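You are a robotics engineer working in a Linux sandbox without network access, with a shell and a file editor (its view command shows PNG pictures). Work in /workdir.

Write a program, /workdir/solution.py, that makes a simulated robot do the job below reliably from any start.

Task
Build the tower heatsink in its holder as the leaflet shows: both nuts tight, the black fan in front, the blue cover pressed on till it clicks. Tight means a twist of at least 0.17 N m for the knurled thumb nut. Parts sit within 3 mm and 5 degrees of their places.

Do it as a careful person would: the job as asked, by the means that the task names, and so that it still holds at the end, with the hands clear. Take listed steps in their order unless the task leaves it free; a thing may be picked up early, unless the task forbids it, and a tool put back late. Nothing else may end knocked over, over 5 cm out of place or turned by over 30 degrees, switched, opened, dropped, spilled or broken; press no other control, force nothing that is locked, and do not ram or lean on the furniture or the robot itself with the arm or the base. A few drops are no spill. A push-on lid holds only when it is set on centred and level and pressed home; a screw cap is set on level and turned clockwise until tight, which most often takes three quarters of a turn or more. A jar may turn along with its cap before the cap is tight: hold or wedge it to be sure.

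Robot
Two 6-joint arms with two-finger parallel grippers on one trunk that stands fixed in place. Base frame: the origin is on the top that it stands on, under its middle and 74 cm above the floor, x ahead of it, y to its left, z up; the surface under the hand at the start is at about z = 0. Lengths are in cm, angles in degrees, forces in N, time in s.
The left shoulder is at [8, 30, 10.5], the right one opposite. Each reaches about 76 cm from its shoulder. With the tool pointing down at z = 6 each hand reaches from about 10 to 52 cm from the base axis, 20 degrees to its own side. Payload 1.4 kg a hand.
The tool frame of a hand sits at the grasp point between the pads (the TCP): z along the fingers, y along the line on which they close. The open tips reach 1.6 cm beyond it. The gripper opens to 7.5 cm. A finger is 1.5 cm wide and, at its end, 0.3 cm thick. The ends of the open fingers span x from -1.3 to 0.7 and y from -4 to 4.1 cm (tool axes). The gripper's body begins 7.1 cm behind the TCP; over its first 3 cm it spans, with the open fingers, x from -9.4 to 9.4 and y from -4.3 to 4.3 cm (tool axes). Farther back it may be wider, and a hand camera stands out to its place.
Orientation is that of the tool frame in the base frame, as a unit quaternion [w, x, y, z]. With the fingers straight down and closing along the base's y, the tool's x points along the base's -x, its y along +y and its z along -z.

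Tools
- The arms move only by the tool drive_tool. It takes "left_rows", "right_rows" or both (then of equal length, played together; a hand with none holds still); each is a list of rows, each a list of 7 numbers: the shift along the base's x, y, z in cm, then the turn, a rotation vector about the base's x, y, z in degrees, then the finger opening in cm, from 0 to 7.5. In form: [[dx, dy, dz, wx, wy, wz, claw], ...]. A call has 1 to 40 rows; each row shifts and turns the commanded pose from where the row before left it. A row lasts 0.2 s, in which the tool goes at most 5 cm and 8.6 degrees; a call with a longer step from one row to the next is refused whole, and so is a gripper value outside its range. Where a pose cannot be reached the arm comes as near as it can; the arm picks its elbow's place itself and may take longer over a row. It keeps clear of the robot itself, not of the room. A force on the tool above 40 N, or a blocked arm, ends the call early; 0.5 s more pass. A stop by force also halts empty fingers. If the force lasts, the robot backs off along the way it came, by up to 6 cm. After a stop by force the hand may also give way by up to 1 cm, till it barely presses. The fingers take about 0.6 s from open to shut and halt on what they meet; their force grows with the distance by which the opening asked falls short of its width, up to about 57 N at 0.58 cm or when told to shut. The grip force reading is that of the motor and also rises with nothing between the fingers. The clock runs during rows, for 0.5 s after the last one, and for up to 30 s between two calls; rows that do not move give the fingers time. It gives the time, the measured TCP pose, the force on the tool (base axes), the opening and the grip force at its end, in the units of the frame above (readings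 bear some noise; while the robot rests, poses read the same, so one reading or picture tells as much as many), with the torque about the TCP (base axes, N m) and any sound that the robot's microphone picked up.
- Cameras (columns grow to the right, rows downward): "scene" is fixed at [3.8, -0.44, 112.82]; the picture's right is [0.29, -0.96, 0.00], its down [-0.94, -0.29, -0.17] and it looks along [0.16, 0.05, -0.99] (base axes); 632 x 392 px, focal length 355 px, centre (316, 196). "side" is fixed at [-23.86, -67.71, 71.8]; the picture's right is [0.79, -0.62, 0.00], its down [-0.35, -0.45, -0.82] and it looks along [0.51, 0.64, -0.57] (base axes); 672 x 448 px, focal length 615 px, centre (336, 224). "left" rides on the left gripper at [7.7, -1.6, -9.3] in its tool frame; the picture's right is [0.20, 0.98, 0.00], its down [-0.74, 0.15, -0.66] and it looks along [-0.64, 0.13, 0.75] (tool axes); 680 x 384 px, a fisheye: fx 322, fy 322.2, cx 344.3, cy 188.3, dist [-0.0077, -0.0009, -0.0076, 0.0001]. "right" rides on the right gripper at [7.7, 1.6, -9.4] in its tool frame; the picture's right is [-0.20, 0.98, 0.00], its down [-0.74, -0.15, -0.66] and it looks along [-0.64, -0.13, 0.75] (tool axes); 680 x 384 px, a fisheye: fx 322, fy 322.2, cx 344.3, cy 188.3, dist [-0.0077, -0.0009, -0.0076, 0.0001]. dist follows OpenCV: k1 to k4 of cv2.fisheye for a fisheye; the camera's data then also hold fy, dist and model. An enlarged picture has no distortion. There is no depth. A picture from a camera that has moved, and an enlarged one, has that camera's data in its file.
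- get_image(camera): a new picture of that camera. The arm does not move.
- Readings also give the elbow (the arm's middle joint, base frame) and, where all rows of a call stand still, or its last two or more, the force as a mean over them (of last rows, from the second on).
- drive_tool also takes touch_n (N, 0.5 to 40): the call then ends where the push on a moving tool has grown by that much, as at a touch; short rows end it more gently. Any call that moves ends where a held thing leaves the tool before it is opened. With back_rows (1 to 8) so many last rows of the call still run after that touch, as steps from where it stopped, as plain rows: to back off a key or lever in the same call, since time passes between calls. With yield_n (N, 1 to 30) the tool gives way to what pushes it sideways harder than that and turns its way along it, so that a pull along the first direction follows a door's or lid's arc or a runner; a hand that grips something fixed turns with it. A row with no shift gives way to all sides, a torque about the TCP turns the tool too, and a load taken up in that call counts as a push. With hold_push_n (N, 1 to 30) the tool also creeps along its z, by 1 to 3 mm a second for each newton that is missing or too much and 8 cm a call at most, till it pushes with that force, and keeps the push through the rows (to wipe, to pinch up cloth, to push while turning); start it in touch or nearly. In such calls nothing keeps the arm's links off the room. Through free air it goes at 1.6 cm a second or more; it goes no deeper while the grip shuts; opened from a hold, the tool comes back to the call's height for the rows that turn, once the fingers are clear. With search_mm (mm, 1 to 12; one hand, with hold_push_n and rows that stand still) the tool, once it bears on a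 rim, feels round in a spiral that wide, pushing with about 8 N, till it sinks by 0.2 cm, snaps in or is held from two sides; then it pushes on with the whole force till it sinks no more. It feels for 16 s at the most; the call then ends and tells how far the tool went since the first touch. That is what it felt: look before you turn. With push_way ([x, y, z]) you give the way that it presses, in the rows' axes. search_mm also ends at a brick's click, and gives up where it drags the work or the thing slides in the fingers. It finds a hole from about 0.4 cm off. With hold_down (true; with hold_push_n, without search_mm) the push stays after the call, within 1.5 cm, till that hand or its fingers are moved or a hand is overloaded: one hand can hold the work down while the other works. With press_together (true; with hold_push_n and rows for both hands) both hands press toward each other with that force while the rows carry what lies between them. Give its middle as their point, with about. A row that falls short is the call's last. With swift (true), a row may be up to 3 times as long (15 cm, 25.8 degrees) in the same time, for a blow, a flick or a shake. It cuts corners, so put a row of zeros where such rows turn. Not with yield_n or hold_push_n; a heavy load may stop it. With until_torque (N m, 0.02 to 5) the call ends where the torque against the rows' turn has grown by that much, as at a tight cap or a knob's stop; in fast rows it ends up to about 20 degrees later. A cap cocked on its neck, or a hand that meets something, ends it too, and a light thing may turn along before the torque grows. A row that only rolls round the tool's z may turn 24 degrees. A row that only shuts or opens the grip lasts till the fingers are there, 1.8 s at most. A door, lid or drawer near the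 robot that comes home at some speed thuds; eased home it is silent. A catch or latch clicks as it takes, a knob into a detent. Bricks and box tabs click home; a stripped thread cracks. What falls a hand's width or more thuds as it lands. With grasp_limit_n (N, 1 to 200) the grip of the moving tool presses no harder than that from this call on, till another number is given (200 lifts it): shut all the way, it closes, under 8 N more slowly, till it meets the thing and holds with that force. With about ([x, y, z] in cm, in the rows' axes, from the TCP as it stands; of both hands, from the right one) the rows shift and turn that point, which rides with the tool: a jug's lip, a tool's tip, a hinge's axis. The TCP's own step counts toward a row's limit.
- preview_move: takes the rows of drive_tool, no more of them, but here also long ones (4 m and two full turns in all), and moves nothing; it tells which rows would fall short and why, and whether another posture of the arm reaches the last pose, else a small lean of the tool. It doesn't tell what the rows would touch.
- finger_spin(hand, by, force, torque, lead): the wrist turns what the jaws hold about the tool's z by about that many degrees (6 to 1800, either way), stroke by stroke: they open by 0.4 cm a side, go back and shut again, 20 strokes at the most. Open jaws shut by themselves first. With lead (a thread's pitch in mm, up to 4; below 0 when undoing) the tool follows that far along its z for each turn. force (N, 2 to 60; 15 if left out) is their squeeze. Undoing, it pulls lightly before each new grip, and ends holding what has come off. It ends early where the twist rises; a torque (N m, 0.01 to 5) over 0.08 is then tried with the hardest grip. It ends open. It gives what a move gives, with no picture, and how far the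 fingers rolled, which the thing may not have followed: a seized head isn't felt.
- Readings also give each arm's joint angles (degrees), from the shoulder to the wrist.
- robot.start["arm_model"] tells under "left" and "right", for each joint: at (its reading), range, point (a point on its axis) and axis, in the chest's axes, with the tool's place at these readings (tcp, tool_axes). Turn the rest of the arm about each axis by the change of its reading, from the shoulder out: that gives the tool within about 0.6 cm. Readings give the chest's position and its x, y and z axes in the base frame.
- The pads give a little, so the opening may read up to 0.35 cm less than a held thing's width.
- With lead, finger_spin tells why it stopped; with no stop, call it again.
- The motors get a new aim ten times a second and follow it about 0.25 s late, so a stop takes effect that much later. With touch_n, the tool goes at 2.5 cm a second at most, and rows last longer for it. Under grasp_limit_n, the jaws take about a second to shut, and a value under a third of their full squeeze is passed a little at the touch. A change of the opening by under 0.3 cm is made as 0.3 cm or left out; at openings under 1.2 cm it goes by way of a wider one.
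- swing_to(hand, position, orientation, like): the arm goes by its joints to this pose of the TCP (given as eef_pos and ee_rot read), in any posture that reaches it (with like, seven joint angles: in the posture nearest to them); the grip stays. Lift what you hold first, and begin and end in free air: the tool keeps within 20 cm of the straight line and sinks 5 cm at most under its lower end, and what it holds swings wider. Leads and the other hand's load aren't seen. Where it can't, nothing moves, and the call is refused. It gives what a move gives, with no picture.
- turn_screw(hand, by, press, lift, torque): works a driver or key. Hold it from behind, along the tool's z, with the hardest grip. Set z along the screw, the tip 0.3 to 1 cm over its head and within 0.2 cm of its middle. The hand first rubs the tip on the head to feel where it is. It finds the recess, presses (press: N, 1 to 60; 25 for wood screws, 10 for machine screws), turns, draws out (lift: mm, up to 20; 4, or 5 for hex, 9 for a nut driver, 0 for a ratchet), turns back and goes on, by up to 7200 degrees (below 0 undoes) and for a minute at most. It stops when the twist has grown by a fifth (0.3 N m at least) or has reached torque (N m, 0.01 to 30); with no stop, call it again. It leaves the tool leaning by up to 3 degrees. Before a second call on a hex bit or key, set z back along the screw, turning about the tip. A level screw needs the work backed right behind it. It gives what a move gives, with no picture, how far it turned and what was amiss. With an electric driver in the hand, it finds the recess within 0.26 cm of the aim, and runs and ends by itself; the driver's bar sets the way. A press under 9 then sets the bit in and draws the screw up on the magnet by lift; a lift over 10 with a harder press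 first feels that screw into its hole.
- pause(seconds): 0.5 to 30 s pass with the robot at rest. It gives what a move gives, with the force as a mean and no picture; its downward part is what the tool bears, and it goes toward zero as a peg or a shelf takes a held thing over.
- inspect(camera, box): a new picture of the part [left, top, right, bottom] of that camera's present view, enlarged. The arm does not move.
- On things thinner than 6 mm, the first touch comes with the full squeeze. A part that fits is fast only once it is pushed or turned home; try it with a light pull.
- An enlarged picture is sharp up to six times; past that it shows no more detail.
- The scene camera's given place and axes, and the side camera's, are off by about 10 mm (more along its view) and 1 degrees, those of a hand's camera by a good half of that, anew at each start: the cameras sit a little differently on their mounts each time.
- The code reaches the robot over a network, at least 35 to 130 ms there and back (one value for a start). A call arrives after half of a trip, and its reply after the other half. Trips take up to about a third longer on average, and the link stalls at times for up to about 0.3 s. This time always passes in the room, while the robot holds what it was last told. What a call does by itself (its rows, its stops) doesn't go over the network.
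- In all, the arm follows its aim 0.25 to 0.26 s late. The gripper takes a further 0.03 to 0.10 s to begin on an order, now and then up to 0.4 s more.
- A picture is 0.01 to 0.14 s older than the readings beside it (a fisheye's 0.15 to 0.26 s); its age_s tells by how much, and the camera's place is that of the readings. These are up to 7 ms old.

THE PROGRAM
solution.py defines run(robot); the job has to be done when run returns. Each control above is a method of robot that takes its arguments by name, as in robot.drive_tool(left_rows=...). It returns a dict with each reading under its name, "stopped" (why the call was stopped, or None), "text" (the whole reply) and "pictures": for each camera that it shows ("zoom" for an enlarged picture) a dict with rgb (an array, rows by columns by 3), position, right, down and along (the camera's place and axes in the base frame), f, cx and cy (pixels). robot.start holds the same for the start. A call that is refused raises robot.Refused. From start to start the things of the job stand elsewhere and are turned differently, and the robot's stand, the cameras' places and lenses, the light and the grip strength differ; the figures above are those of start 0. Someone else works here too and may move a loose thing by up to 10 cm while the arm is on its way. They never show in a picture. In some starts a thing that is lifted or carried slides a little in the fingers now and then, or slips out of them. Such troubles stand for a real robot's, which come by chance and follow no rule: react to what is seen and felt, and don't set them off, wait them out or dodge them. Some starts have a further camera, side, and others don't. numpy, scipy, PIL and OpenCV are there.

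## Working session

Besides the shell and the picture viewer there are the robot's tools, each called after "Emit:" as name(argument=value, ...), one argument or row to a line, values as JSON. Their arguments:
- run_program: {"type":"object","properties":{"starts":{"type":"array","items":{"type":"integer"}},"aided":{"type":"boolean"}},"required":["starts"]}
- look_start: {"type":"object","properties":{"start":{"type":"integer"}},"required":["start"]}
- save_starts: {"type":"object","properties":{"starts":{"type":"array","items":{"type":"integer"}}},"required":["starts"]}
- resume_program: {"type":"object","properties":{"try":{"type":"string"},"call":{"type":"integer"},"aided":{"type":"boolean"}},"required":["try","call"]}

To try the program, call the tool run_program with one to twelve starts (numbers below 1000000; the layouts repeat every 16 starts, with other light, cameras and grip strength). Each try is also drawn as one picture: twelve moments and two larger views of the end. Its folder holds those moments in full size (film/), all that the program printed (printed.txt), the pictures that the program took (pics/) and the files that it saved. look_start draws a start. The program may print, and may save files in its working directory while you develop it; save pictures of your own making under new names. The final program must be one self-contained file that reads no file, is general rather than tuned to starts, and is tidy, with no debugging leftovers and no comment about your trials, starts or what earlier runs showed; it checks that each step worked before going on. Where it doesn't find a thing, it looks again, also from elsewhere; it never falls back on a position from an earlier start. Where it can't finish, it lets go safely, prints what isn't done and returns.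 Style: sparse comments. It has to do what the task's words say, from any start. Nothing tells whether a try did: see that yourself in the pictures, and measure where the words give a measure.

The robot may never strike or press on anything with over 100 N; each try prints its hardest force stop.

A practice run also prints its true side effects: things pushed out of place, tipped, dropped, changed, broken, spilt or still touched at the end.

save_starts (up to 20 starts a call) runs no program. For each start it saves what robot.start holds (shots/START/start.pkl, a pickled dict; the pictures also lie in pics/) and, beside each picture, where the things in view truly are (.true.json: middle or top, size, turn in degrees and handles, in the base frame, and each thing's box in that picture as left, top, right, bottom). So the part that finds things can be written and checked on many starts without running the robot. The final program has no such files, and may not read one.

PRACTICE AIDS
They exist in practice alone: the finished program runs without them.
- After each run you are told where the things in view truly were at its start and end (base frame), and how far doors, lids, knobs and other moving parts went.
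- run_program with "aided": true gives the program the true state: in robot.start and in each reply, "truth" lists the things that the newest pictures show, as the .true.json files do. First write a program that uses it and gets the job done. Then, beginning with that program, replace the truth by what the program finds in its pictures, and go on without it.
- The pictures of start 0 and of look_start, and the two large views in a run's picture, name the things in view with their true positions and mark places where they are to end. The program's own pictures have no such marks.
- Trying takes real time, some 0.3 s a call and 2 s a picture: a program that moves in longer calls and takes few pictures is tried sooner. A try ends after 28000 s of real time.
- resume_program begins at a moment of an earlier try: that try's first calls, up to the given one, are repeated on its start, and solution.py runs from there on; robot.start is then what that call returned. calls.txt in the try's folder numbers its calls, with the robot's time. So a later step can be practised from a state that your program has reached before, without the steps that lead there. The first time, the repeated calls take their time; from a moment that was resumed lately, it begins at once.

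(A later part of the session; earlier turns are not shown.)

View /workdir/v/a.png

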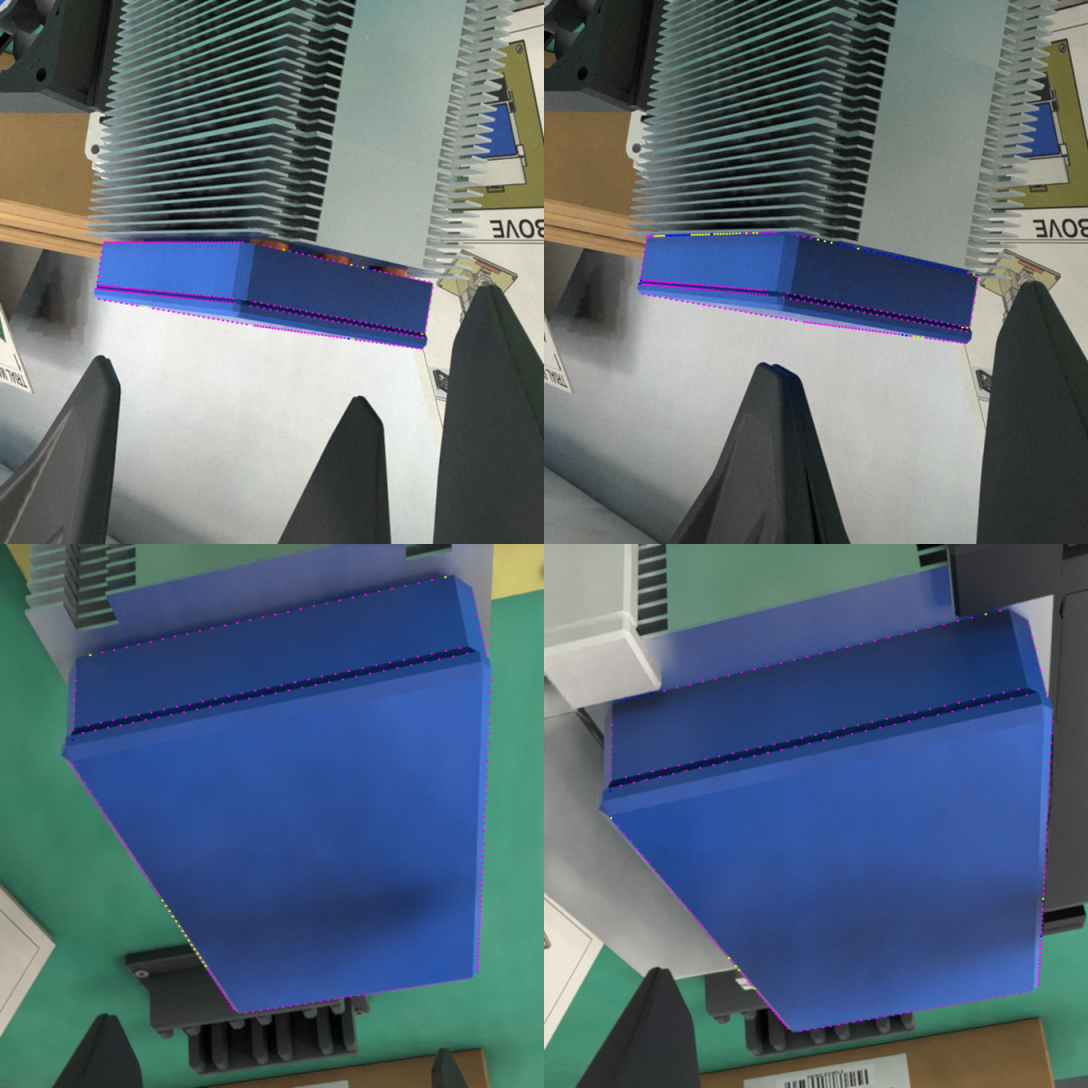

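```bash
cd /workdir; ls; wc -l src/*.py dev/*.py; cat build.sh; cat src/a_geo.py src/b_shape.py src/c_parts.py
```

```text
__pycache__
build.sh
d1.py
d2.py
d3.py
d4.py
d5.py
d6.py
d7.py
d8.py
dev
last.sh
lg.sh
off.py
old
pics
runs
shots
solution.py
src
start0
tools.py
v
vt.py
vw.py
  104 src/a_geo.py
  142 src/b_shape.py
  189 src/c_parts.py
  186 src/d_fit.py
   62 src/e_chain.py
  274 src/f_arm.py
  160 src/g_find.py
  164 src/h_bench.py
  268 src/i_hands.py
  190 src/j_steps.py
   55 dev/base.py
   14 dev/draw.py
   17 dev/park.py
   14 dev/t.py
    7 dev/t2.py
 1846 total
#!/bin/sh
cd /workdir; cat src/[a-y]_*.py dev/draw.py dev/base.py "$@" > solution.py; python3 -m py_compile solution.py
"""Builds the tower heatsink. Lengths are in cm, angles in degrees, poses are 4x4 matrices."""
import functools
import itertools

import cv2
import numpy as np
from scipy.sparse.csgraph import dijkstra
from scipy.spatial.transform import Rotation

X, Y, Z = np.eye(3)


# ---------------------------------------------------------------- poses

def pose(p=(0, 0, 0), turn=(0, 0, 0)):
    T = np.eye(4)
    T[:3, :3] = cv2.Rodrigues(np.radians(np.asarray(turn, float)))[0]
    T[:3, 3] = p
    return T


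def flat(x, y, z=0.0, yaw=0.0):
    return pose((x, y, z), (0, 0, yaw))


def inv(T):
    return np.linalg.inv(T)


def carry(T, P):
    P = np.asarray(P, float) @ T[..., :3, :3].swapaxes(-1, -2)
    return P + (T[:3, 3] if T.ndim == 2 else T[:, None, :3, 3])


def turn_of(R):
    return Rotation.from_matrix(R[..., :3, :3]).as_rotvec(degrees=True)


def gap(A, B):
    """Shift and turn, in world axes, that take pose B to pose A."""
    turn = turn_of(A[..., :3, :3] @ B[..., :3, :3].swapaxes(-1, -2))
    return np.concatenate([A[..., :3, 3] - B[..., :3, 3], turn], -1)


def nudge(T, d):
    d = np.array(d, float)
    out = np.broadcast_to(T, np.broadcast_shapes(T.shape, d.shape[:-1] + (4, 4))).copy()
    out[..., :3, :3] = Rotation.from_rotvec(d[..., 3:], degrees=True).as_matrix() @ out[..., :3, :3]
    out[..., :3, 3] += d[..., :3]
    return out


def raised(T, height):
    return pose((0, 0, height)) @ T


def tool_at(p, yaw=0.0, pitch=0.0):
    """Fingers down with the camera toward -x, leant by pitch toward the camera, then turned by yaw."""
    return flat(*p, yaw) @ pose(turn=(0, -pitch, 0)) @ np.diag([-1.0, 1, -1, 1])


def spread(slack, axes=None):
    """Covariance of a pose that may be off by slack along and about the given axes."""
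    R = np.eye(6) if axes is None else np.kron(np.eye(2), axes[:3, :3])
    return R @ np.diag(np.square(slack) + 1e-8) @ R.T


def lever(offset):
    """Maps a pose's shift and turn to those of a point that rides with it at the offset."""
    A = np.eye(6)
    A[:3, 3:] = np.radians(np.cross(np.eye(3), offset)).T
    return A


def yaw_of(T):
    return np.degrees(np.arctan2(T[1, 0] - T[0, 1], T[0, 0] + T[1, 1]))


def tilt_of(T):
    return np.degrees(np.arccos(np.clip(T[2, 2], -1, 1)))


def wrap(angle, period=360):
    return (angle + period / 2) % period - period / 2


def norm(v):
    return np.linalg.norm(v, axis=-1)


def unit(v):
    v = np.asarray(v, float)
    return v / (norm(v)[..., None] + 1e-12)


def across(axis):
    a = unit(np.cross(axis, X if abs(axis[0]) < 0.8 else Y))
    return a, np.cross(axis, a)


def lattice(x, y, z, n=5):
    return np.array(list(itertools.product(*(np.linspace(*span, n) if np.ndim(span) else [span] for span in (x, y, z)))))


# ---------------------------------------------------------------- shapes

class Shape:
    """A union of convex solids, with the lines that it shows to a camera."""

    def __init__(self, spacing=0.2):
        self.spacing, self.creases = spacing, 0.7
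        self.solids, self.lines, self.rods, self.corners = [], [], [], []

    def count(self, length):
        return max(2, int(length / self.spacing + 0.37))

    def line(self, a, b, n1=Z, n2=None, weight=1.0):
        """An edge between faces with the normals n1 and n2, or a line drawn on the face n1."""
        a, b = np.array(a, float), np.array(b, float)
        n = self.count(norm(b - a))
        P = a + np.outer((np.arange(n) + 0.5) / n, b - a)
        self.add(P, unit(b - a), n1, n1 if n2 is None else n2, weight)

    def add(self, P, tangent, n1, n2, weight):
        parts = [np.broadcast_to(v, P.shape) for v in (P, tangent, n1, n2)]
        self.lines.append(np.column_stack(parts + [np.full(len(P), weight)]))

    def outline(self, corners, normal=Z, weight=1.0):
        for a, b in zip(corners, np.roll(corners, 1, 0)):
            self.line(a, b, normal, weight=weight)

    def circle(self, centre, r, normal=Z, rim=False, weight=1.0):
        a, b = across(normal)
        n = max(12, self.count(2 * np.pi * r))
        t = np.arange(n) * 2 * np.pi / n
        out = np.outer(np.cos(t), a) + np.outer(np.sin(t), b)
        self.add(np.array(centre) + r * out, np.cross(normal, out), normal, out if rim else normal, weight)

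    def solid(self, planes, weight=1.0):
        planes = np.array(planes, float)
        planes /= norm(planes[:, :3])[:, None]
        self.solids.append(planes)
        A, d = planes[:, :3], planes[:, 3]
        trios = np.array(list(itertools.combinations(range(len(A)), 3)))
        trios = trios[abs(np.linalg.det(A[trios])) > 1e-3]
        corners = np.linalg.solve(A[trios], d[trios][..., None])[..., 0]
        self.corners.append(corners[(corners @ A.T < d + 1e-6).all(1)])
        for i, j in itertools.combinations(range(len(A)) if weight else (), 2):
            t = np.cross(A[i], A[j])
            if norm(t) < 0.1:
                continue
            p = np.linalg.solve([A[i], A[j], t], [d[i], d[j], 0])
            t = unit(t)
            rate, room = A @ t, d - A @ p
            if (room[abs(rate) < 1e-6] < -1e-6).any():
                continue
            lo = (room[rate < -1e-6] / rate[rate < -1e-6]).max()
            hi = (room[rate > 1e-6] / rate[rate > 1e-6]).min()
            if hi - lo > 0.33:
                self.line(p + lo * t, p + hi * t, A[i], A[j], weight)

    def box(self, x, y, z, top=(0, 0), corner=0.0, weight=1.0):
        """top: bevels of the upper edges that face x and y; corner: bevel of the upright edges."""
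        spans = [sorted(v) for v in (x, y, z)]
        faces = [[np.r_[-axis, -lo], np.r_[axis, hi]] for axis, (lo, hi) in zip((X, Y, Z), spans)]
        planes = [f for pair in faces for f in pair]
        for side, cut in zip(faces, top):
            planes += [f + faces[2][1] - [0, 0, 0, cut] for f in side if cut]
        planes += [f + g - [0, 0, 0, corner] for f in faces[0] for g in faces[1] if corner]
        self.solid(planes, weight)

    def rod(self, a, b, ra, rb=None, ends=(False, False), weight=1.0):
        a, b, rb = np.array(a, float), np.array(b, float), ra if rb is None else rb
        axis, length = unit(b - a), norm(b - a)
        u, v = across(axis)
        planes = [np.r_[-axis, -axis @ a], np.r_[axis, axis @ b]]
        for t in np.arange(8) * np.pi / 4:
            n = u * np.cos(t) + v * np.sin(t) + axis * 0.92 * (ra - rb) / length
            planes.append(np.r_[n, n @ a + 0.92 * ra])
        self.solid(planes, 0)
        if weight:
            n = self.count(length)
            t = (np.arange(n) + 0.5) / n
            slope = np.full(n, (ra - rb) / length)
            self.rods.append(np.c_[a + np.outer(t, b - a), np.tile(axis, (n, 1)), ra + t * (rb - ra), slope,
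                                   np.full(n, weight)])
        for shown, centre, r, normal in zip(ends, (a, b), (ra, rb), (-axis, axis)):
            if shown:
                self.circle(centre, r, normal, rim=True, weight=weight)

    def done(self):
        self.lines = np.vstack(self.lines + [np.zeros((0, 13))])
        self.rods = np.vstack(self.rods + [np.zeros((0, 9))])
        self.planes = np.vstack(self.solids)
        self.starts = np.cumsum([0] + [len(s) for s in self.solids[:-1]])
        corners = np.vstack(self.corners)
        self.low, self.high = corners.min(0), corners.max(0)
        self.frame = np.array(list(itertools.product(*zip(self.low, self.high))))
        skin = np.vstack([corners, self.lines[:, :3], self.rods[:, :3]])
        self.skin = skin[np.unique(np.floor(skin / 0.9), axis=0, return_index=True)[1]]
        return self

    def edges(self, eye):
        """Points, tangents and weights of all lines; those turned away from the eye weigh nothing."""
        L = self.lines
        ray = unit(eye - L[:, :3])
        f1, f2 = (ray * L[:, 6:9]).sum(1), (ray * L[:, 9:12]).sum(1)
        bend = (L[:, 6:9] * L[:, 9:12]).sum(1)
        front = np.minimum(f1, f2)
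        crease = self.creases * ((bend < 0.5) & (front > 0))
        weight = np.where(f1 * f2 < 0, 1.0, np.where(bend > 0.99, front > 0.15, crease))
        points, tangents, weights = [L[:, :3]], [L[:, 3:6]], [weight * L[:, 12]]
        centre, axis, r, slope, w = self.rods[:, :3], self.rods[:, 3:6], *self.rods[:, 6:].T
        ray = eye - centre
        height = (ray * axis).sum(1)
        ray = ray - height[:, None] * axis
        cos = (r - slope * height) / (norm(ray) + 1e-9)
        for side in (1, -1):
            sin = side * np.sqrt(np.clip(1 - cos ** 2, 0, 1))
            out = cos[:, None] * unit(ray) + sin[:, None] * np.cross(axis, unit(ray))
            points.append(centre + r[:, None] * out)
            tangents.append(unit(axis - slope[:, None] * out))
            weights.append(w * (abs(cos) < 0.95))
        return np.vstack(points), np.vstack(tangents), np.concatenate(weights)

    def hides(self, eye, P, grow=-0.012):
        A, d = self.planes[:, :3], self.planes[:, 3] + grow
        room = (d - A @ eye).astype(np.float32)
        rate = ((P - eye) @ A.T).astype(np.float32)
        rate[abs(rate) < 1e-9] = 1e-9
        t = room / rate
        enter = np.maximum.reduceat(np.where(rate < 0, t, 0), self.starts, 1)
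        leave = np.minimum.reduceat(np.where(rate > 0, np.minimum(t, 1), 1), self.starts, 1)
        return (np.maximum(enter, 0) < leave).any(1)

    def distance(self, P, within):
        """A lower bound of each point's distance from the shape; it is tight only within the given distances."""
        out = norm(np.maximum(np.maximum(self.low - P, P - self.high), 0))
        near = out < within
        if near.any():
            over = P[near] @ self.planes[:, :3].T - self.planes[:, 3]
            over = np.maximum.reduceat(over, self.starts, 1).min(1)
            out[near] = np.where(over < 0, over, np.maximum(over, out[near]))
        return out


# ---------------------------------------------------------------- the parts
# Each has its origin under its middle and the holder's axes when in place: x from front to back, z up.

SIDES = (-1, 1)
PLATE, COMB_TOP, PITCH, STUD_X, LEG_Y = 0.8, 4.8, 1.5, 4.2, 2.9
PIPE_R, PIPE_H, RACK_PLATE, RACK_PITCH = 0.395, 12.5, 0.7, 4.0
PACK_H, NUT_H, NUT_R, STUD_H, FAN_X = 2.0, 1.25, 1.08, 3.1, 3.34
TIP = 1.4


def make_holder():
    s = Shape()
    s.box((-7.5, 7.5), (-7, 7), (0.1, PLATE), (0.12, 0.12))
    s.outline([(-7.2, -3, PLATE), (-6.1, -3, PLATE), (-6.1, 3, PLATE), (-7.2, 3, PLATE)], weight=1.5)
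    bevel = (0.23, 0.23)
    for i in SIDES:
        for j in SIDES:
            s.circle((i * 6.8, j * 6.3, PLATE + 0.17), 0.335)
            for a, b in ((0.42, 1.08), (1.92, 2.575)):
                s.box((j * a, j * b), (i * 2.195, i * 3.34), (PLATE, COMB_TOP), bevel, weight=0.5)
        s.box((-2.575, 2.575), (i * 3.34, i * 4), (PLATE, COMB_TOP), bevel, weight=0.5)
        s.box((i * 5.23, i * 5.79), (-1.1, 1.1), (PLATE, 1.37), (0.21, 0.21), weight=0.5)
        s.box((-2, 2), (i * 1.835, i * 2.4), (PLATE, 1.2), (0.21, 0.21), weight=0.3)
    return s.done()


def make_rack():
    s = Shape()
    s.box((-6, 6), (-5.1, 5.1), (0, RACK_PLATE), (0.12, 0.12))
    for i in SIDES:
        for j in SIDES:
            s.circle((i * 5.3, j * 4.4, RACK_PLATE + 0.17), 0.335, weight=2)
            for x in (-RACK_PITCH, 0, RACK_PITCH):
                s.box((x + j * 0.45, x + j * 1.05), (i * 2.2, i * 3.34), (RACK_PLATE, 4.7), (0.23, 0.23), weight=0)
        s.box((-5.05, 5.05), (i * 3.34, i * 4), (RACK_PLATE, 4.7), (0.23, 0.23), weight=0.2)
    return s.done()


def make_base():
    s = Shape(0.15)
    s.box((-2.6, 2.6), (-1.79, 1.79), (0, 0.5))
    for i in SIDES:
        s.box((i * 2.6, i * 5.18), (-1.19, 1.19), (0, 0.39))
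        for a, b in ((0.425, 1.075), (1.925, 2.6)):
            s.box((i * a, i * b), (-1.79, 1.79), (0.5, 1.1), (0.17, 0.17), weight=0.5)
        s.rod((i * STUD_X, 0, 0.39), (i * STUD_X, 0, 1.37), 0.69, ends=(False, True))
        s.rod((i * STUD_X, 0, 1.37), (i * STUD_X, 0, STUD_H - 0.17), 0.245, weight=1.5)
        s.rod((i * STUD_X, 0, STUD_H - 0.17), (i * STUD_X, 0, STUD_H), 0.245, 0.15, ends=(False, True))
    return s.done()


def make_pipe():
    s = Shape()
    for i in SIDES:
        s.rod((0, i * LEG_Y, PIPE_R + 1), (0, i * LEG_Y, PIPE_H - 1), PIPE_R)
        s.rod((0, i * LEG_Y, PIPE_H - 1), (0, i * LEG_Y, PIPE_H), PIPE_R, 0.1, weight=3)
        arc = [(0, i * (LEG_Y - 1 + np.sin(t)), PIPE_R + 1 - np.cos(t)) for t in np.linspace(0, np.pi / 2, 4)]
        for a, b in zip(arc, arc[1:]):
            s.rod(a, b, PIPE_R)
    s.rod((0, 1 - LEG_Y, PIPE_R), (0, LEG_Y - 1, PIPE_R), PIPE_R)
    return s.done()


def make_bar():
    s = Shape(0.15)
    s.box((-5.3, 5.3), (-1.4, 1.4), (0, 0.8), corner=0.4)
    s.box((-2.2, 2.2), (-1.32, 1.32), (0.8, 1.8), weight=0.4)
    for i in SIDES:
        s.circle((i * STUD_X, 0, 0.8), 0.29, weight=2)
    return s.done()


def make_nut():
    s = Shape(0.08)
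    s.rod((0, 0, 0.25), (0, 0, NUT_H), NUT_R, ends=(True, True))
    s.rod((0, 0, 0), (0, 0, 0.25), 0.8, ends=(True, False))
    s.circle((0, 0, NUT_H), 0.28, weight=2)
    return s.done()


def make_pack():
    s = Shape(0.15)
    s.box((-2.6, 2.6), (-3.85, 3.85), (0, PACK_H), weight=0)
    end = [(2.6, 4.2), (2.14, 4.2), (2.14, 3.85), (1.66, 3.85), (1.66, 4.2)]
    end = [(-x, y) for x, y in end] + end[::-1]
    for i in SIDES:
        for x in ((-2.6, -2.14), (-1.66, 1.66), (2.14, 2.6)):
            s.box(x, (i * 3.85, i * 4.2), (0, PACK_H), weight=0)
        for x in (-PITCH, 0, PITCH):
            s.circle((x, i * LEG_Y, PACK_H), 0.412, weight=1.5)
        for j in SIDES:
            s.line((i * 2.6, j * 4.2, 0), (i * 2.6, j * 4.2, PACK_H), i * X, j * Y, 0.5)
    ring = np.array([(i * x, i * y) for i in SIDES for x, y in end])
    for a, b in zip(ring, np.roll(ring, -1, 0)):
        out = unit([a[1] - b[1], b[0] - a[0], 0])
        s.line((*a, PACK_H), (*b, PACK_H), Z, out)
        if norm(a - b) > 1:
            s.line((*a, 0), (*b, 0), -Z, out, 0.4)
    return s.done()


def make_fan():
    s = Shape()
    bevels = [(0, i, j, 3.6 + 7.96 * (j > 0)) for i in SIDES for j in SIDES]
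    faces = [(-1, 0, 0, 1.81), (1, 0, 0, 0.7), (0, -1, 0, 3.96), (0, 1, 0, 3.96), (0, 0, -1, 0), (0, 0, 1, 7.96)]
    s.solid(faces + bevels)
    for i, x in zip(SIDES, (-1.81, 0.7)):
        s.box((-0.15, 1.8), (i * 4.24, i * 4.48), (0, 8))
        s.box((-0.15, 0.7), (i * 3.96, i * 4.24), (0, 7.96), weight=0)
        s.box((0.7, 1.82), (i * 3.74, i * 4.45), (8, 8.25))
        s.box((1.26, 1.62), (i * 3.9, i * 4.24), (0.06, 8), weight=0.5)
        s.circle((x, 0, 3.98), 3.675, i * X, weight=0.6)
        for y, z in itertools.product((-3.42, 3.42), repeat=2):
            s.circle((x, y, 3.98 + z), 0.225, i * X, weight=1.5)
    return s.done()


def make_cover():
    s = Shape(0.15)
    s.box((-2.4, 2.4), (-3.6, 3.6), (0, 1.4), (0.08, 0.08))
    return s.done()


def make_leaflet():
    s = Shape(0.6)
    up, out = np.array([0.447, 0, 0.894]), np.array([-0.894, 0, 0.447])
    s.solid([(*out, 0), (*-out, 0.3), (*up, 29.7), (*-up, 0), (*Y, 21), (*-Y, 21)], 0)
    s.outline([-21 * Y, 21 * Y, 21 * Y + 29.7 * up, -21 * Y + 29.7 * up], out)
    return s.done()


def make_block(x, y, z):
    s = Shape(1.0)
    s.box(x, y, z)
    return s.done()


# Sections of a finger in tool axes: z, x of the flat and of the curved side, y of the inner and outer face.
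FINGER = np.array([(TIP, 0.62, -0.45, 0, 0.29), (1.1, 0.62, -0.76, 0, 0.36), (0.1, 0.63, -1.67, 0.01, 0.52),
                   (-1.4, 0.65, -3.0, 0.09, 0.78), (-2.9, 0.67, -4.29, 0.17, 1.39), (-4.4, 0.69, -5.83, 0.3, 2.0),
                   (-5.1, 0.7, -7.2, 0.37, 2.27)])


def finger_sections(opening, side):
    return np.array([[(x, side * (opening / 2 + y), z) for x, y in ((xf, yi), (xf, yo), (xc, yo), (xc, yi))]
                     for z, xf, xc, yi, yo in FINGER])


@functools.cache
def make_fingers(opening):
    s = Shape(0.15)
    for side in SIDES:
        sections = finger_sections(opening, side)
        for a, b in zip(sections, sections[1:]):
            normals = unit(np.cross(np.roll(a, -1, 0) - a, b - a))
            normals *= np.sign((normals * (a - (a + b).mean(0) / 2)).sum(1))[:, None]
            s.solid([(*Z, a[0, 2]), (*-Z, -b[0, 2]), *np.c_[normals, (normals * a).sum(1)]], 0)
            for j in range(4):
                s.line(a[j], b[j], normals[j], normals[j - 1])
                if a[0, 2] == TIP:
                    s.line(a[j], a[(j + 1) % 4], Z, normals[j])
        s.box((-9, 0.7), (side * (opening / 2 + 0.3), side * (opening / 2 + 2.7)), (-7, -5.1), weight=0)
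    s.box((-9, 0.8), (-4.7, 4.7), (-9.2, -6.3), weight=0)
    s.creases = 0
    return s.done()


@functools.cache
def hand_balls(opening, camera_y):
    """Balls (x, y, z, r) in tool axes that stand for the hand."""
    balls = []
    for side in SIDES:
        sections = finger_sections(opening, side)
        foot = sections[-1] + [[0, 0, -1.6], [0, 0.4 * side, -1.6], [-1.9, 0.4 * side, -1.6], [-1.9, 0, -1.6]]
        sections = np.vstack([sections, foot[None]])
        for section in np.vstack([sections, (sections[2:] + sections[1:-1]) / 2]):
            for share in np.linspace(0, 1, int(np.ptp(section[:, 0]) / 1.1) + 2):
                balls += [(*p, 0) for p in share * section[:2] + (1 - share) * section[:1:-1]]
    balls += [(x, y, -8.0, 1.1) for x in (-0.3, -2.9, -5.5, -8) for y in np.linspace(-3.7, 3.7, 6)]
    balls += [(-4.4, 0, z, 3.1) for z in (-11, -14, -17)] + [(-8.2, 0, -10.3, 1.8)]
    balls += [(x, camera_y * (x + 4.4) / 13.6, -11.8, 0.7) for x in np.arange(-1, 8, 1.2)]
    return np.array(balls + [(9.2, camera_y * 1.15, -11.1, 2.0)])


SHAPES = dict(holder=make_holder(), rack=make_rack(), base=make_base(), pipe=make_pipe(), bar=make_bar(),
              nut=make_nut(), pack=make_pack(), fan=make_fan(), cover=make_cover(), leaflet=make_leaflet(),
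              carton=make_block((-17, 17), (-9, 9), (0, 9)))
```

```bash
cd /workdir; cat src/d_fit.py src/e_chain.py
```

```text
# ---------------------------------------------------------------- fitting shapes to pictures

ON_TABLE = spread((3, 3, 0, 0, 0, 20))


class Body:
    """A shape or a camera at a pose; doubt is that pose's covariance, or None where it is taken as known."""

    def __init__(self, shape, T, doubt=None):
        self.shape = shape
        self.expect(T, doubt)

    def expect(self, T, doubt=None):
        self.T, self.prior, self.doubt, self.rest = T.copy(), T.copy(), doubt, doubt

    def corners(self):
        return carry(self.T, self.shape.frame)


class View:
    def __init__(self, picture, camera=None):
        self.picture = picture
        self.rgb = picture["rgb"]
        self.size = np.array(self.rgb.shape[1::-1])
        self.told = np.eye(4)
        axes = np.array([picture["right"], picture["down"], picture["along"]]).T
        self.told[:3, :3] = Rotation.from_matrix(axes).as_matrix()
        self.told[:3, 3] = picture["position"]
        self.camera = camera or Body(None, self.told)
        self.f = np.array([picture["f"], picture.get("fy", picture["f"])])
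        self.centre = np.array([picture["cx"], picture["cy"]])
        self.dist = picture["dist"] if picture.get("model") == "fisheye" else None
        self.screens = []
        self.tensors, self.paints = {}, {}

    def lens(self, Q):
        if self.dist is None:
            return Q[..., :2] / np.maximum(Q[..., 2:], 1e-3) * self.f + self.centre
        r = norm(Q[..., :2]) + 1e-9
        angle = np.arctan2(r, Q[..., 2])
        bent = angle * np.polyval([*self.dist[::-1], 1], np.minimum(angle, 1.25) ** 2)
        return Q[..., :2] * (bent / r)[..., None] * self.f + self.centre

    def project(self, P):
        return self.lens(carry(inv(self.camera.T), P))

    def pixels(self, point):
        """Pixels per cm at a point."""
        return self.f[0] / norm(point - self.camera.T[:3, 3])

    def inside(self, u, margin=3):
        ok = ((u > margin) & (u < self.size - margin)).all(-1)
        return ok if self.dist is None else ok & (norm(u - self.centre) < 1.03 * self.f[0])

    def sample(self, image, u):
        grid = np.clip(u - 0.5, -9, 9999).astype(np.float32).reshape(len(u), -1, 2)
        out = cv2.remap(image, grid, None, cv2.INTER_LINEAR, borderMode=cv2.BORDER_CONSTANT)
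        return out.reshape(u.shape[:-1] + image.shape[2:])

    def tensor(self, blur):
        if blur not in self.tensors:
            image = cv2.GaussianBlur(self.rgb.astype(np.float32), (0, 0), blur)
            gx, gy = (cv2.Scharr(image, -1, *order, scale=np.hypot(blur, 0.8) / 13) for order in ((1, 0), (0, 1)))
            self.tensors[blur] = np.dstack([(gx * gx).sum(2), (gx * gy).sum(2), (gy * gy).sum(2)])
        return self.tensors[blur]

    def contrast(self, u, normal, blur):
        """Height of the colour step across the given normals."""
        J = self.sample(self.tensor(blur), u)
        nx, ny = normal[..., 0], normal[..., 1]
        along = J[..., 0] * nx * nx + 2 * J[..., 1] * nx * ny + J[..., 2] * ny * ny
        return np.sqrt(np.maximum(along - 3 * (J[..., 0] + J[..., 2] - along), 0))


class Trace:
    """The lines of a body that one view shows."""

    def __init__(self, view, body, others=()):
        self.view, self.body = view, body
        eye = view.camera.T[:3, 3]
        P, tangent, weight = body.shape.edges(carry(inv(body.T), eye))
        world = carry(body.T, P)
        keep = np.flatnonzero((weight > 0) & view.inside(view.project(world)))
        screens = [(b.shape, b.T, -0.012) for b in {body, *others}]
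        screens += [(shape, view.camera.T @ T, 0.08) for shape, T in view.screens]
        for shape, T, grow in screens:
            if len(keep):
                keep = keep[~shape.hides(carry(inv(T), eye), carry(inv(T), world[keep]), grow)]
        self.index, self.P, self.tangent, self.weight = keep, P[keep], tangent[keep], weight[keep]
        self.place()

    def place(self):
        self.world = carry(self.body.T, self.P)
        self.u = self.view.project(self.world)
        step = self.view.project(carry(self.body.T, self.P + 0.01 * self.tangent)) - self.u
        self.normal = unit(step[:, ::-1] * [1, -1])

    def search(self, reach):
        """Finds the picture's edges within reach pixels of each point."""
        blur = 0.8 if reach < 7 else 1.5 if reach < 16 else 2.5
        offsets = np.linspace(-reach - 1, reach + 1, 2 * min(int(2 * reach) + 2, 24) + 1)
        c = self.view.contrast(self.u[:, None] + offsets[:, None] * self.normal[:, None], self.normal[:, None], blur)
        left, mid, right = c[:, :-2], c[:, 1:-1], c[:, 2:]
        peak = (mid > left) & (mid >= right) & (mid > 6)
        shift = 0.5 * (left - right) / np.minimum(left - 2 * mid + right, -1e-6)
        self.found = offsets[1:-1] + np.clip(shift, -1, 1) * (offsets[1] - offsets[0])
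        self.strength = peak * mid ** 2 / (mid ** 2 + 20 ** 2)
        self.step = peak * mid
        self.u0, self.normal0 = self.u, self.normal

    def match(self, width):
        """Each point's signed distance from its best edge, and how much it counts."""
        miss = self.found - ((self.u - self.u0) * self.normal0).sum(1)[:, None]
        near = 1 / (1 + (miss / width) ** 2) ** 2
        best = np.arange(len(miss)), (near * self.strength * np.sqrt(self.step)).argmax(1)
        return miss[best], (near * self.strength)[best]

    def slopes(self):
        """Pixels across each line per cm that its point moves."""
        moved = self.view.project(self.world[:, None] + 0.01 * np.eye(3)) - self.u[:, None]
        return (moved * self.normal0[:, None]).sum(2) / 0.01


def fit(views, bodies, reach=0.4, others=()):
    """Moves doubtful bodies and cameras till the lines lie on the pictures' edges; rest is the doubt that is left."""
    movers = [b for b in dict.fromkeys([*bodies, *(v.camera for v in views)]) if b.doubt is not None]
    slots, n = {b: slice(6 * k, 6 * k + 6) for k, b in enumerate(movers)}, 6 * len(movers)
    stiff = np.zeros((n, n))
    for b in movers:
        stiff[slots[b], slots[b]] = np.linalg.inv(b.doubt)
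    for shrink in (1, 0.6, 0.35, 0.2, 0.1, 0):
        traces = [Trace(v, b, [*bodies, *others]) for v in views for b in bodies if v.camera in slots or b in slots]
        traces = [t for t in traces if len(t.P) >= 8]
        for t in traces:
            t.reach = max(reach * shrink * t.view.pixels(t.world.mean(0)), 2.5)
            t.search(t.reach)
        for share in (0.8, 0.6, 0.45, 0.4):
            H, g = stiff.copy(), stiff @ np.concatenate([gap(b.prior, b.T) for b in movers])
            for t in traces:
                miss, weight = t.match(t.reach * share)
                slopes, J = t.slopes(), np.zeros((len(miss), n))
                for b, sign in ((t.body, 1), (t.view.camera, -1)):
                    if b in slots:
                        J[:, slots[b]] = sign * np.c_[slopes, np.radians(np.cross(t.world - b.T[:3, 3], slopes))]
                weight = weight * t.weight / t.reach ** 2
                H += (J.T * weight) @ J
                g += J.T @ (weight * miss)
            step = np.linalg.solve(H, g)
            for b in movers:
                b.T = nudge(b.T, step[slots[b]])
            for t in traces:
                t.place()
    rest = np.linalg.inv(H)
    for b in movers:
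        b.rest = rest[slots[b], slots[b]]


def agreement(views, body, others=()):
    """The share of a body's visible lines that lie on edges."""
    traces = [t for t in (Trace(v, body, others) for v in views) if len(t.P) >= 8]
    for t in traces:
        t.search(3)
    return sum(t.weight @ t.match(1.5)[1] for t in traces) / (sum(t.weight.sum() for t in traces) + 5)


def fit_widely(views, body, mover, others=(), reach=0.3):
    """Like fit, for one body or camera that may lie too far off its prior; returns the agreement."""
    tries = np.random.default_rng(0).multivariate_normal(np.zeros(6), mover.doubt, 2000)
    poses, scores = nudge(mover.prior, tries), 0.0
    mover.T = mover.prior.copy()
    for t in (Trace(v, body, others) for v in views):
        if len(t.P) >= 8:
            some = slice(None, None, len(t.P) // 100 + 1)
            moved = carry(poses, t.P[some]) if mover is body else carry(mover.T @ inv(poses), t.world[some])
            blur = int(np.clip(0.1 * t.view.pixels(t.world.mean(0)), 2, 5))
            c = t.view.contrast(t.view.project(moved), t.normal[some], blur)
            scores = scores + (c ** 2 / (c ** 2 + 20 ** 2)) @ t.weight[some]
    results = []
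    for T in [mover.prior, *poses[np.argsort(-np.atleast_1d(scores))[:4]]]:
        mover.T = T.copy()
        fit(views, [body], reach, others)
        off = gap(mover.T, mover.prior)
        share = agreement(views, body, others)
        results.append((share - 0.002 * off @ np.linalg.solve(mover.doubt, off), share, mover.T, mover.rest))
    _, share, mover.T, mover.rest = max(results, key=lambda r: r[0])
    return share
# ---------------------------------------------------------------- kinematics

JOINTS = [0, 1, 3, 4, 5, 6]


def spin(axis, angles):
    K = np.cross(np.eye(3), axis)
    a = np.radians(angles)[:, None, None]
    return np.eye(3) + np.sin(a) * K + (1 - np.cos(a)) * K @ K


class Chain:
    """An arm's geometry; every method takes rows of six joint angles or a stack of poses."""

    def __init__(self, start, side):
        model, chest = start["arm_model"][side], np.array(start["chest position"])
        self.at, self.range, points, axes = (np.array(model[k])[JOINTS] for k in ("at", "range", "point", "axis"))
        self.points, self.axes = points + chest, unit(axes)
        self.tool = pose(model["tcp"] + chest, turn_of(np.array(model["tool_axes"]).T))

    def forward(self, q):
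        """The tool's poses, and each joint's point and axis."""
        q = np.atleast_2d(q)
        R, t = np.tile(np.eye(3), (len(q), 1, 1)), np.zeros((len(q), 3))
        points, axes = [], []
        for point, axis, angles in zip(self.points, self.axes, (q - self.at).T):
            points.append(R @ point + t)
            axes.append(R @ axis)
            R = R @ spin(axis, angles)
            t = points[-1] - R @ point
        T = np.tile(np.eye(4), (len(q), 1, 1))
        T[:, :3, :3], T[:, :3, 3] = R, t
        return T @ self.tool, np.stack(points, 1), np.stack(axes, 1)

    def guess(self, T):
        wrist = T @ inv(self.tool) @ np.r_[self.points[5], 1]
        start, out = self.points[5] - self.points[0], wrist[:, :3] - self.points[0]
        swing = np.degrees(np.arctan2(out[:, 1], out[:, 0]) - np.arctan2(start[1], start[0]))
        q = np.tile([0, 35, 75, 60, 90, 0.0], (len(T), 1))
        q[:, 0] = self.at[0] + swing * self.axes[0, 2]
        now, _, axes = self.forward(q)
        a, b = now[:, :3, 1], T[:, :3, 1]
        q[:, 5] = np.degrees(np.arctan2((np.cross(a, b) * axes[:, 5]).sum(1), (a * b).sum(1)))
        return q

    def solve(self, T, seed):
        """Joint angles for the poses, and whether they reach them."""
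        q = np.broadcast_to(seed, (len(T), 6)).copy()
        busy = np.arange(len(T))
        for _ in range(25):
            now, points, axes = self.forward(q[busy])
            miss = gap(T[busy], now) * np.repeat([1, np.radians(20)], 3)
            J = np.concatenate([np.cross(axes, now[:, None, :3, 3] - points), 20 * axes], 2)
            step = np.degrees(np.linalg.solve(J @ J.swapaxes(1, 2) + 0.2 * np.eye(6), J @ miss[..., None])[..., 0])
            q[busy] += step * np.minimum(1, 20 / (abs(step).max(1, keepdims=True) + 1e-9))
            busy = busy[norm(miss) > 0.01]
            if not len(busy):
                break
        return q, ~np.isin(np.arange(len(T)), busy)

    def room(self, q):
        return np.minimum(q - self.range[:, 0], self.range[:, 1] - q).min(-1)
```

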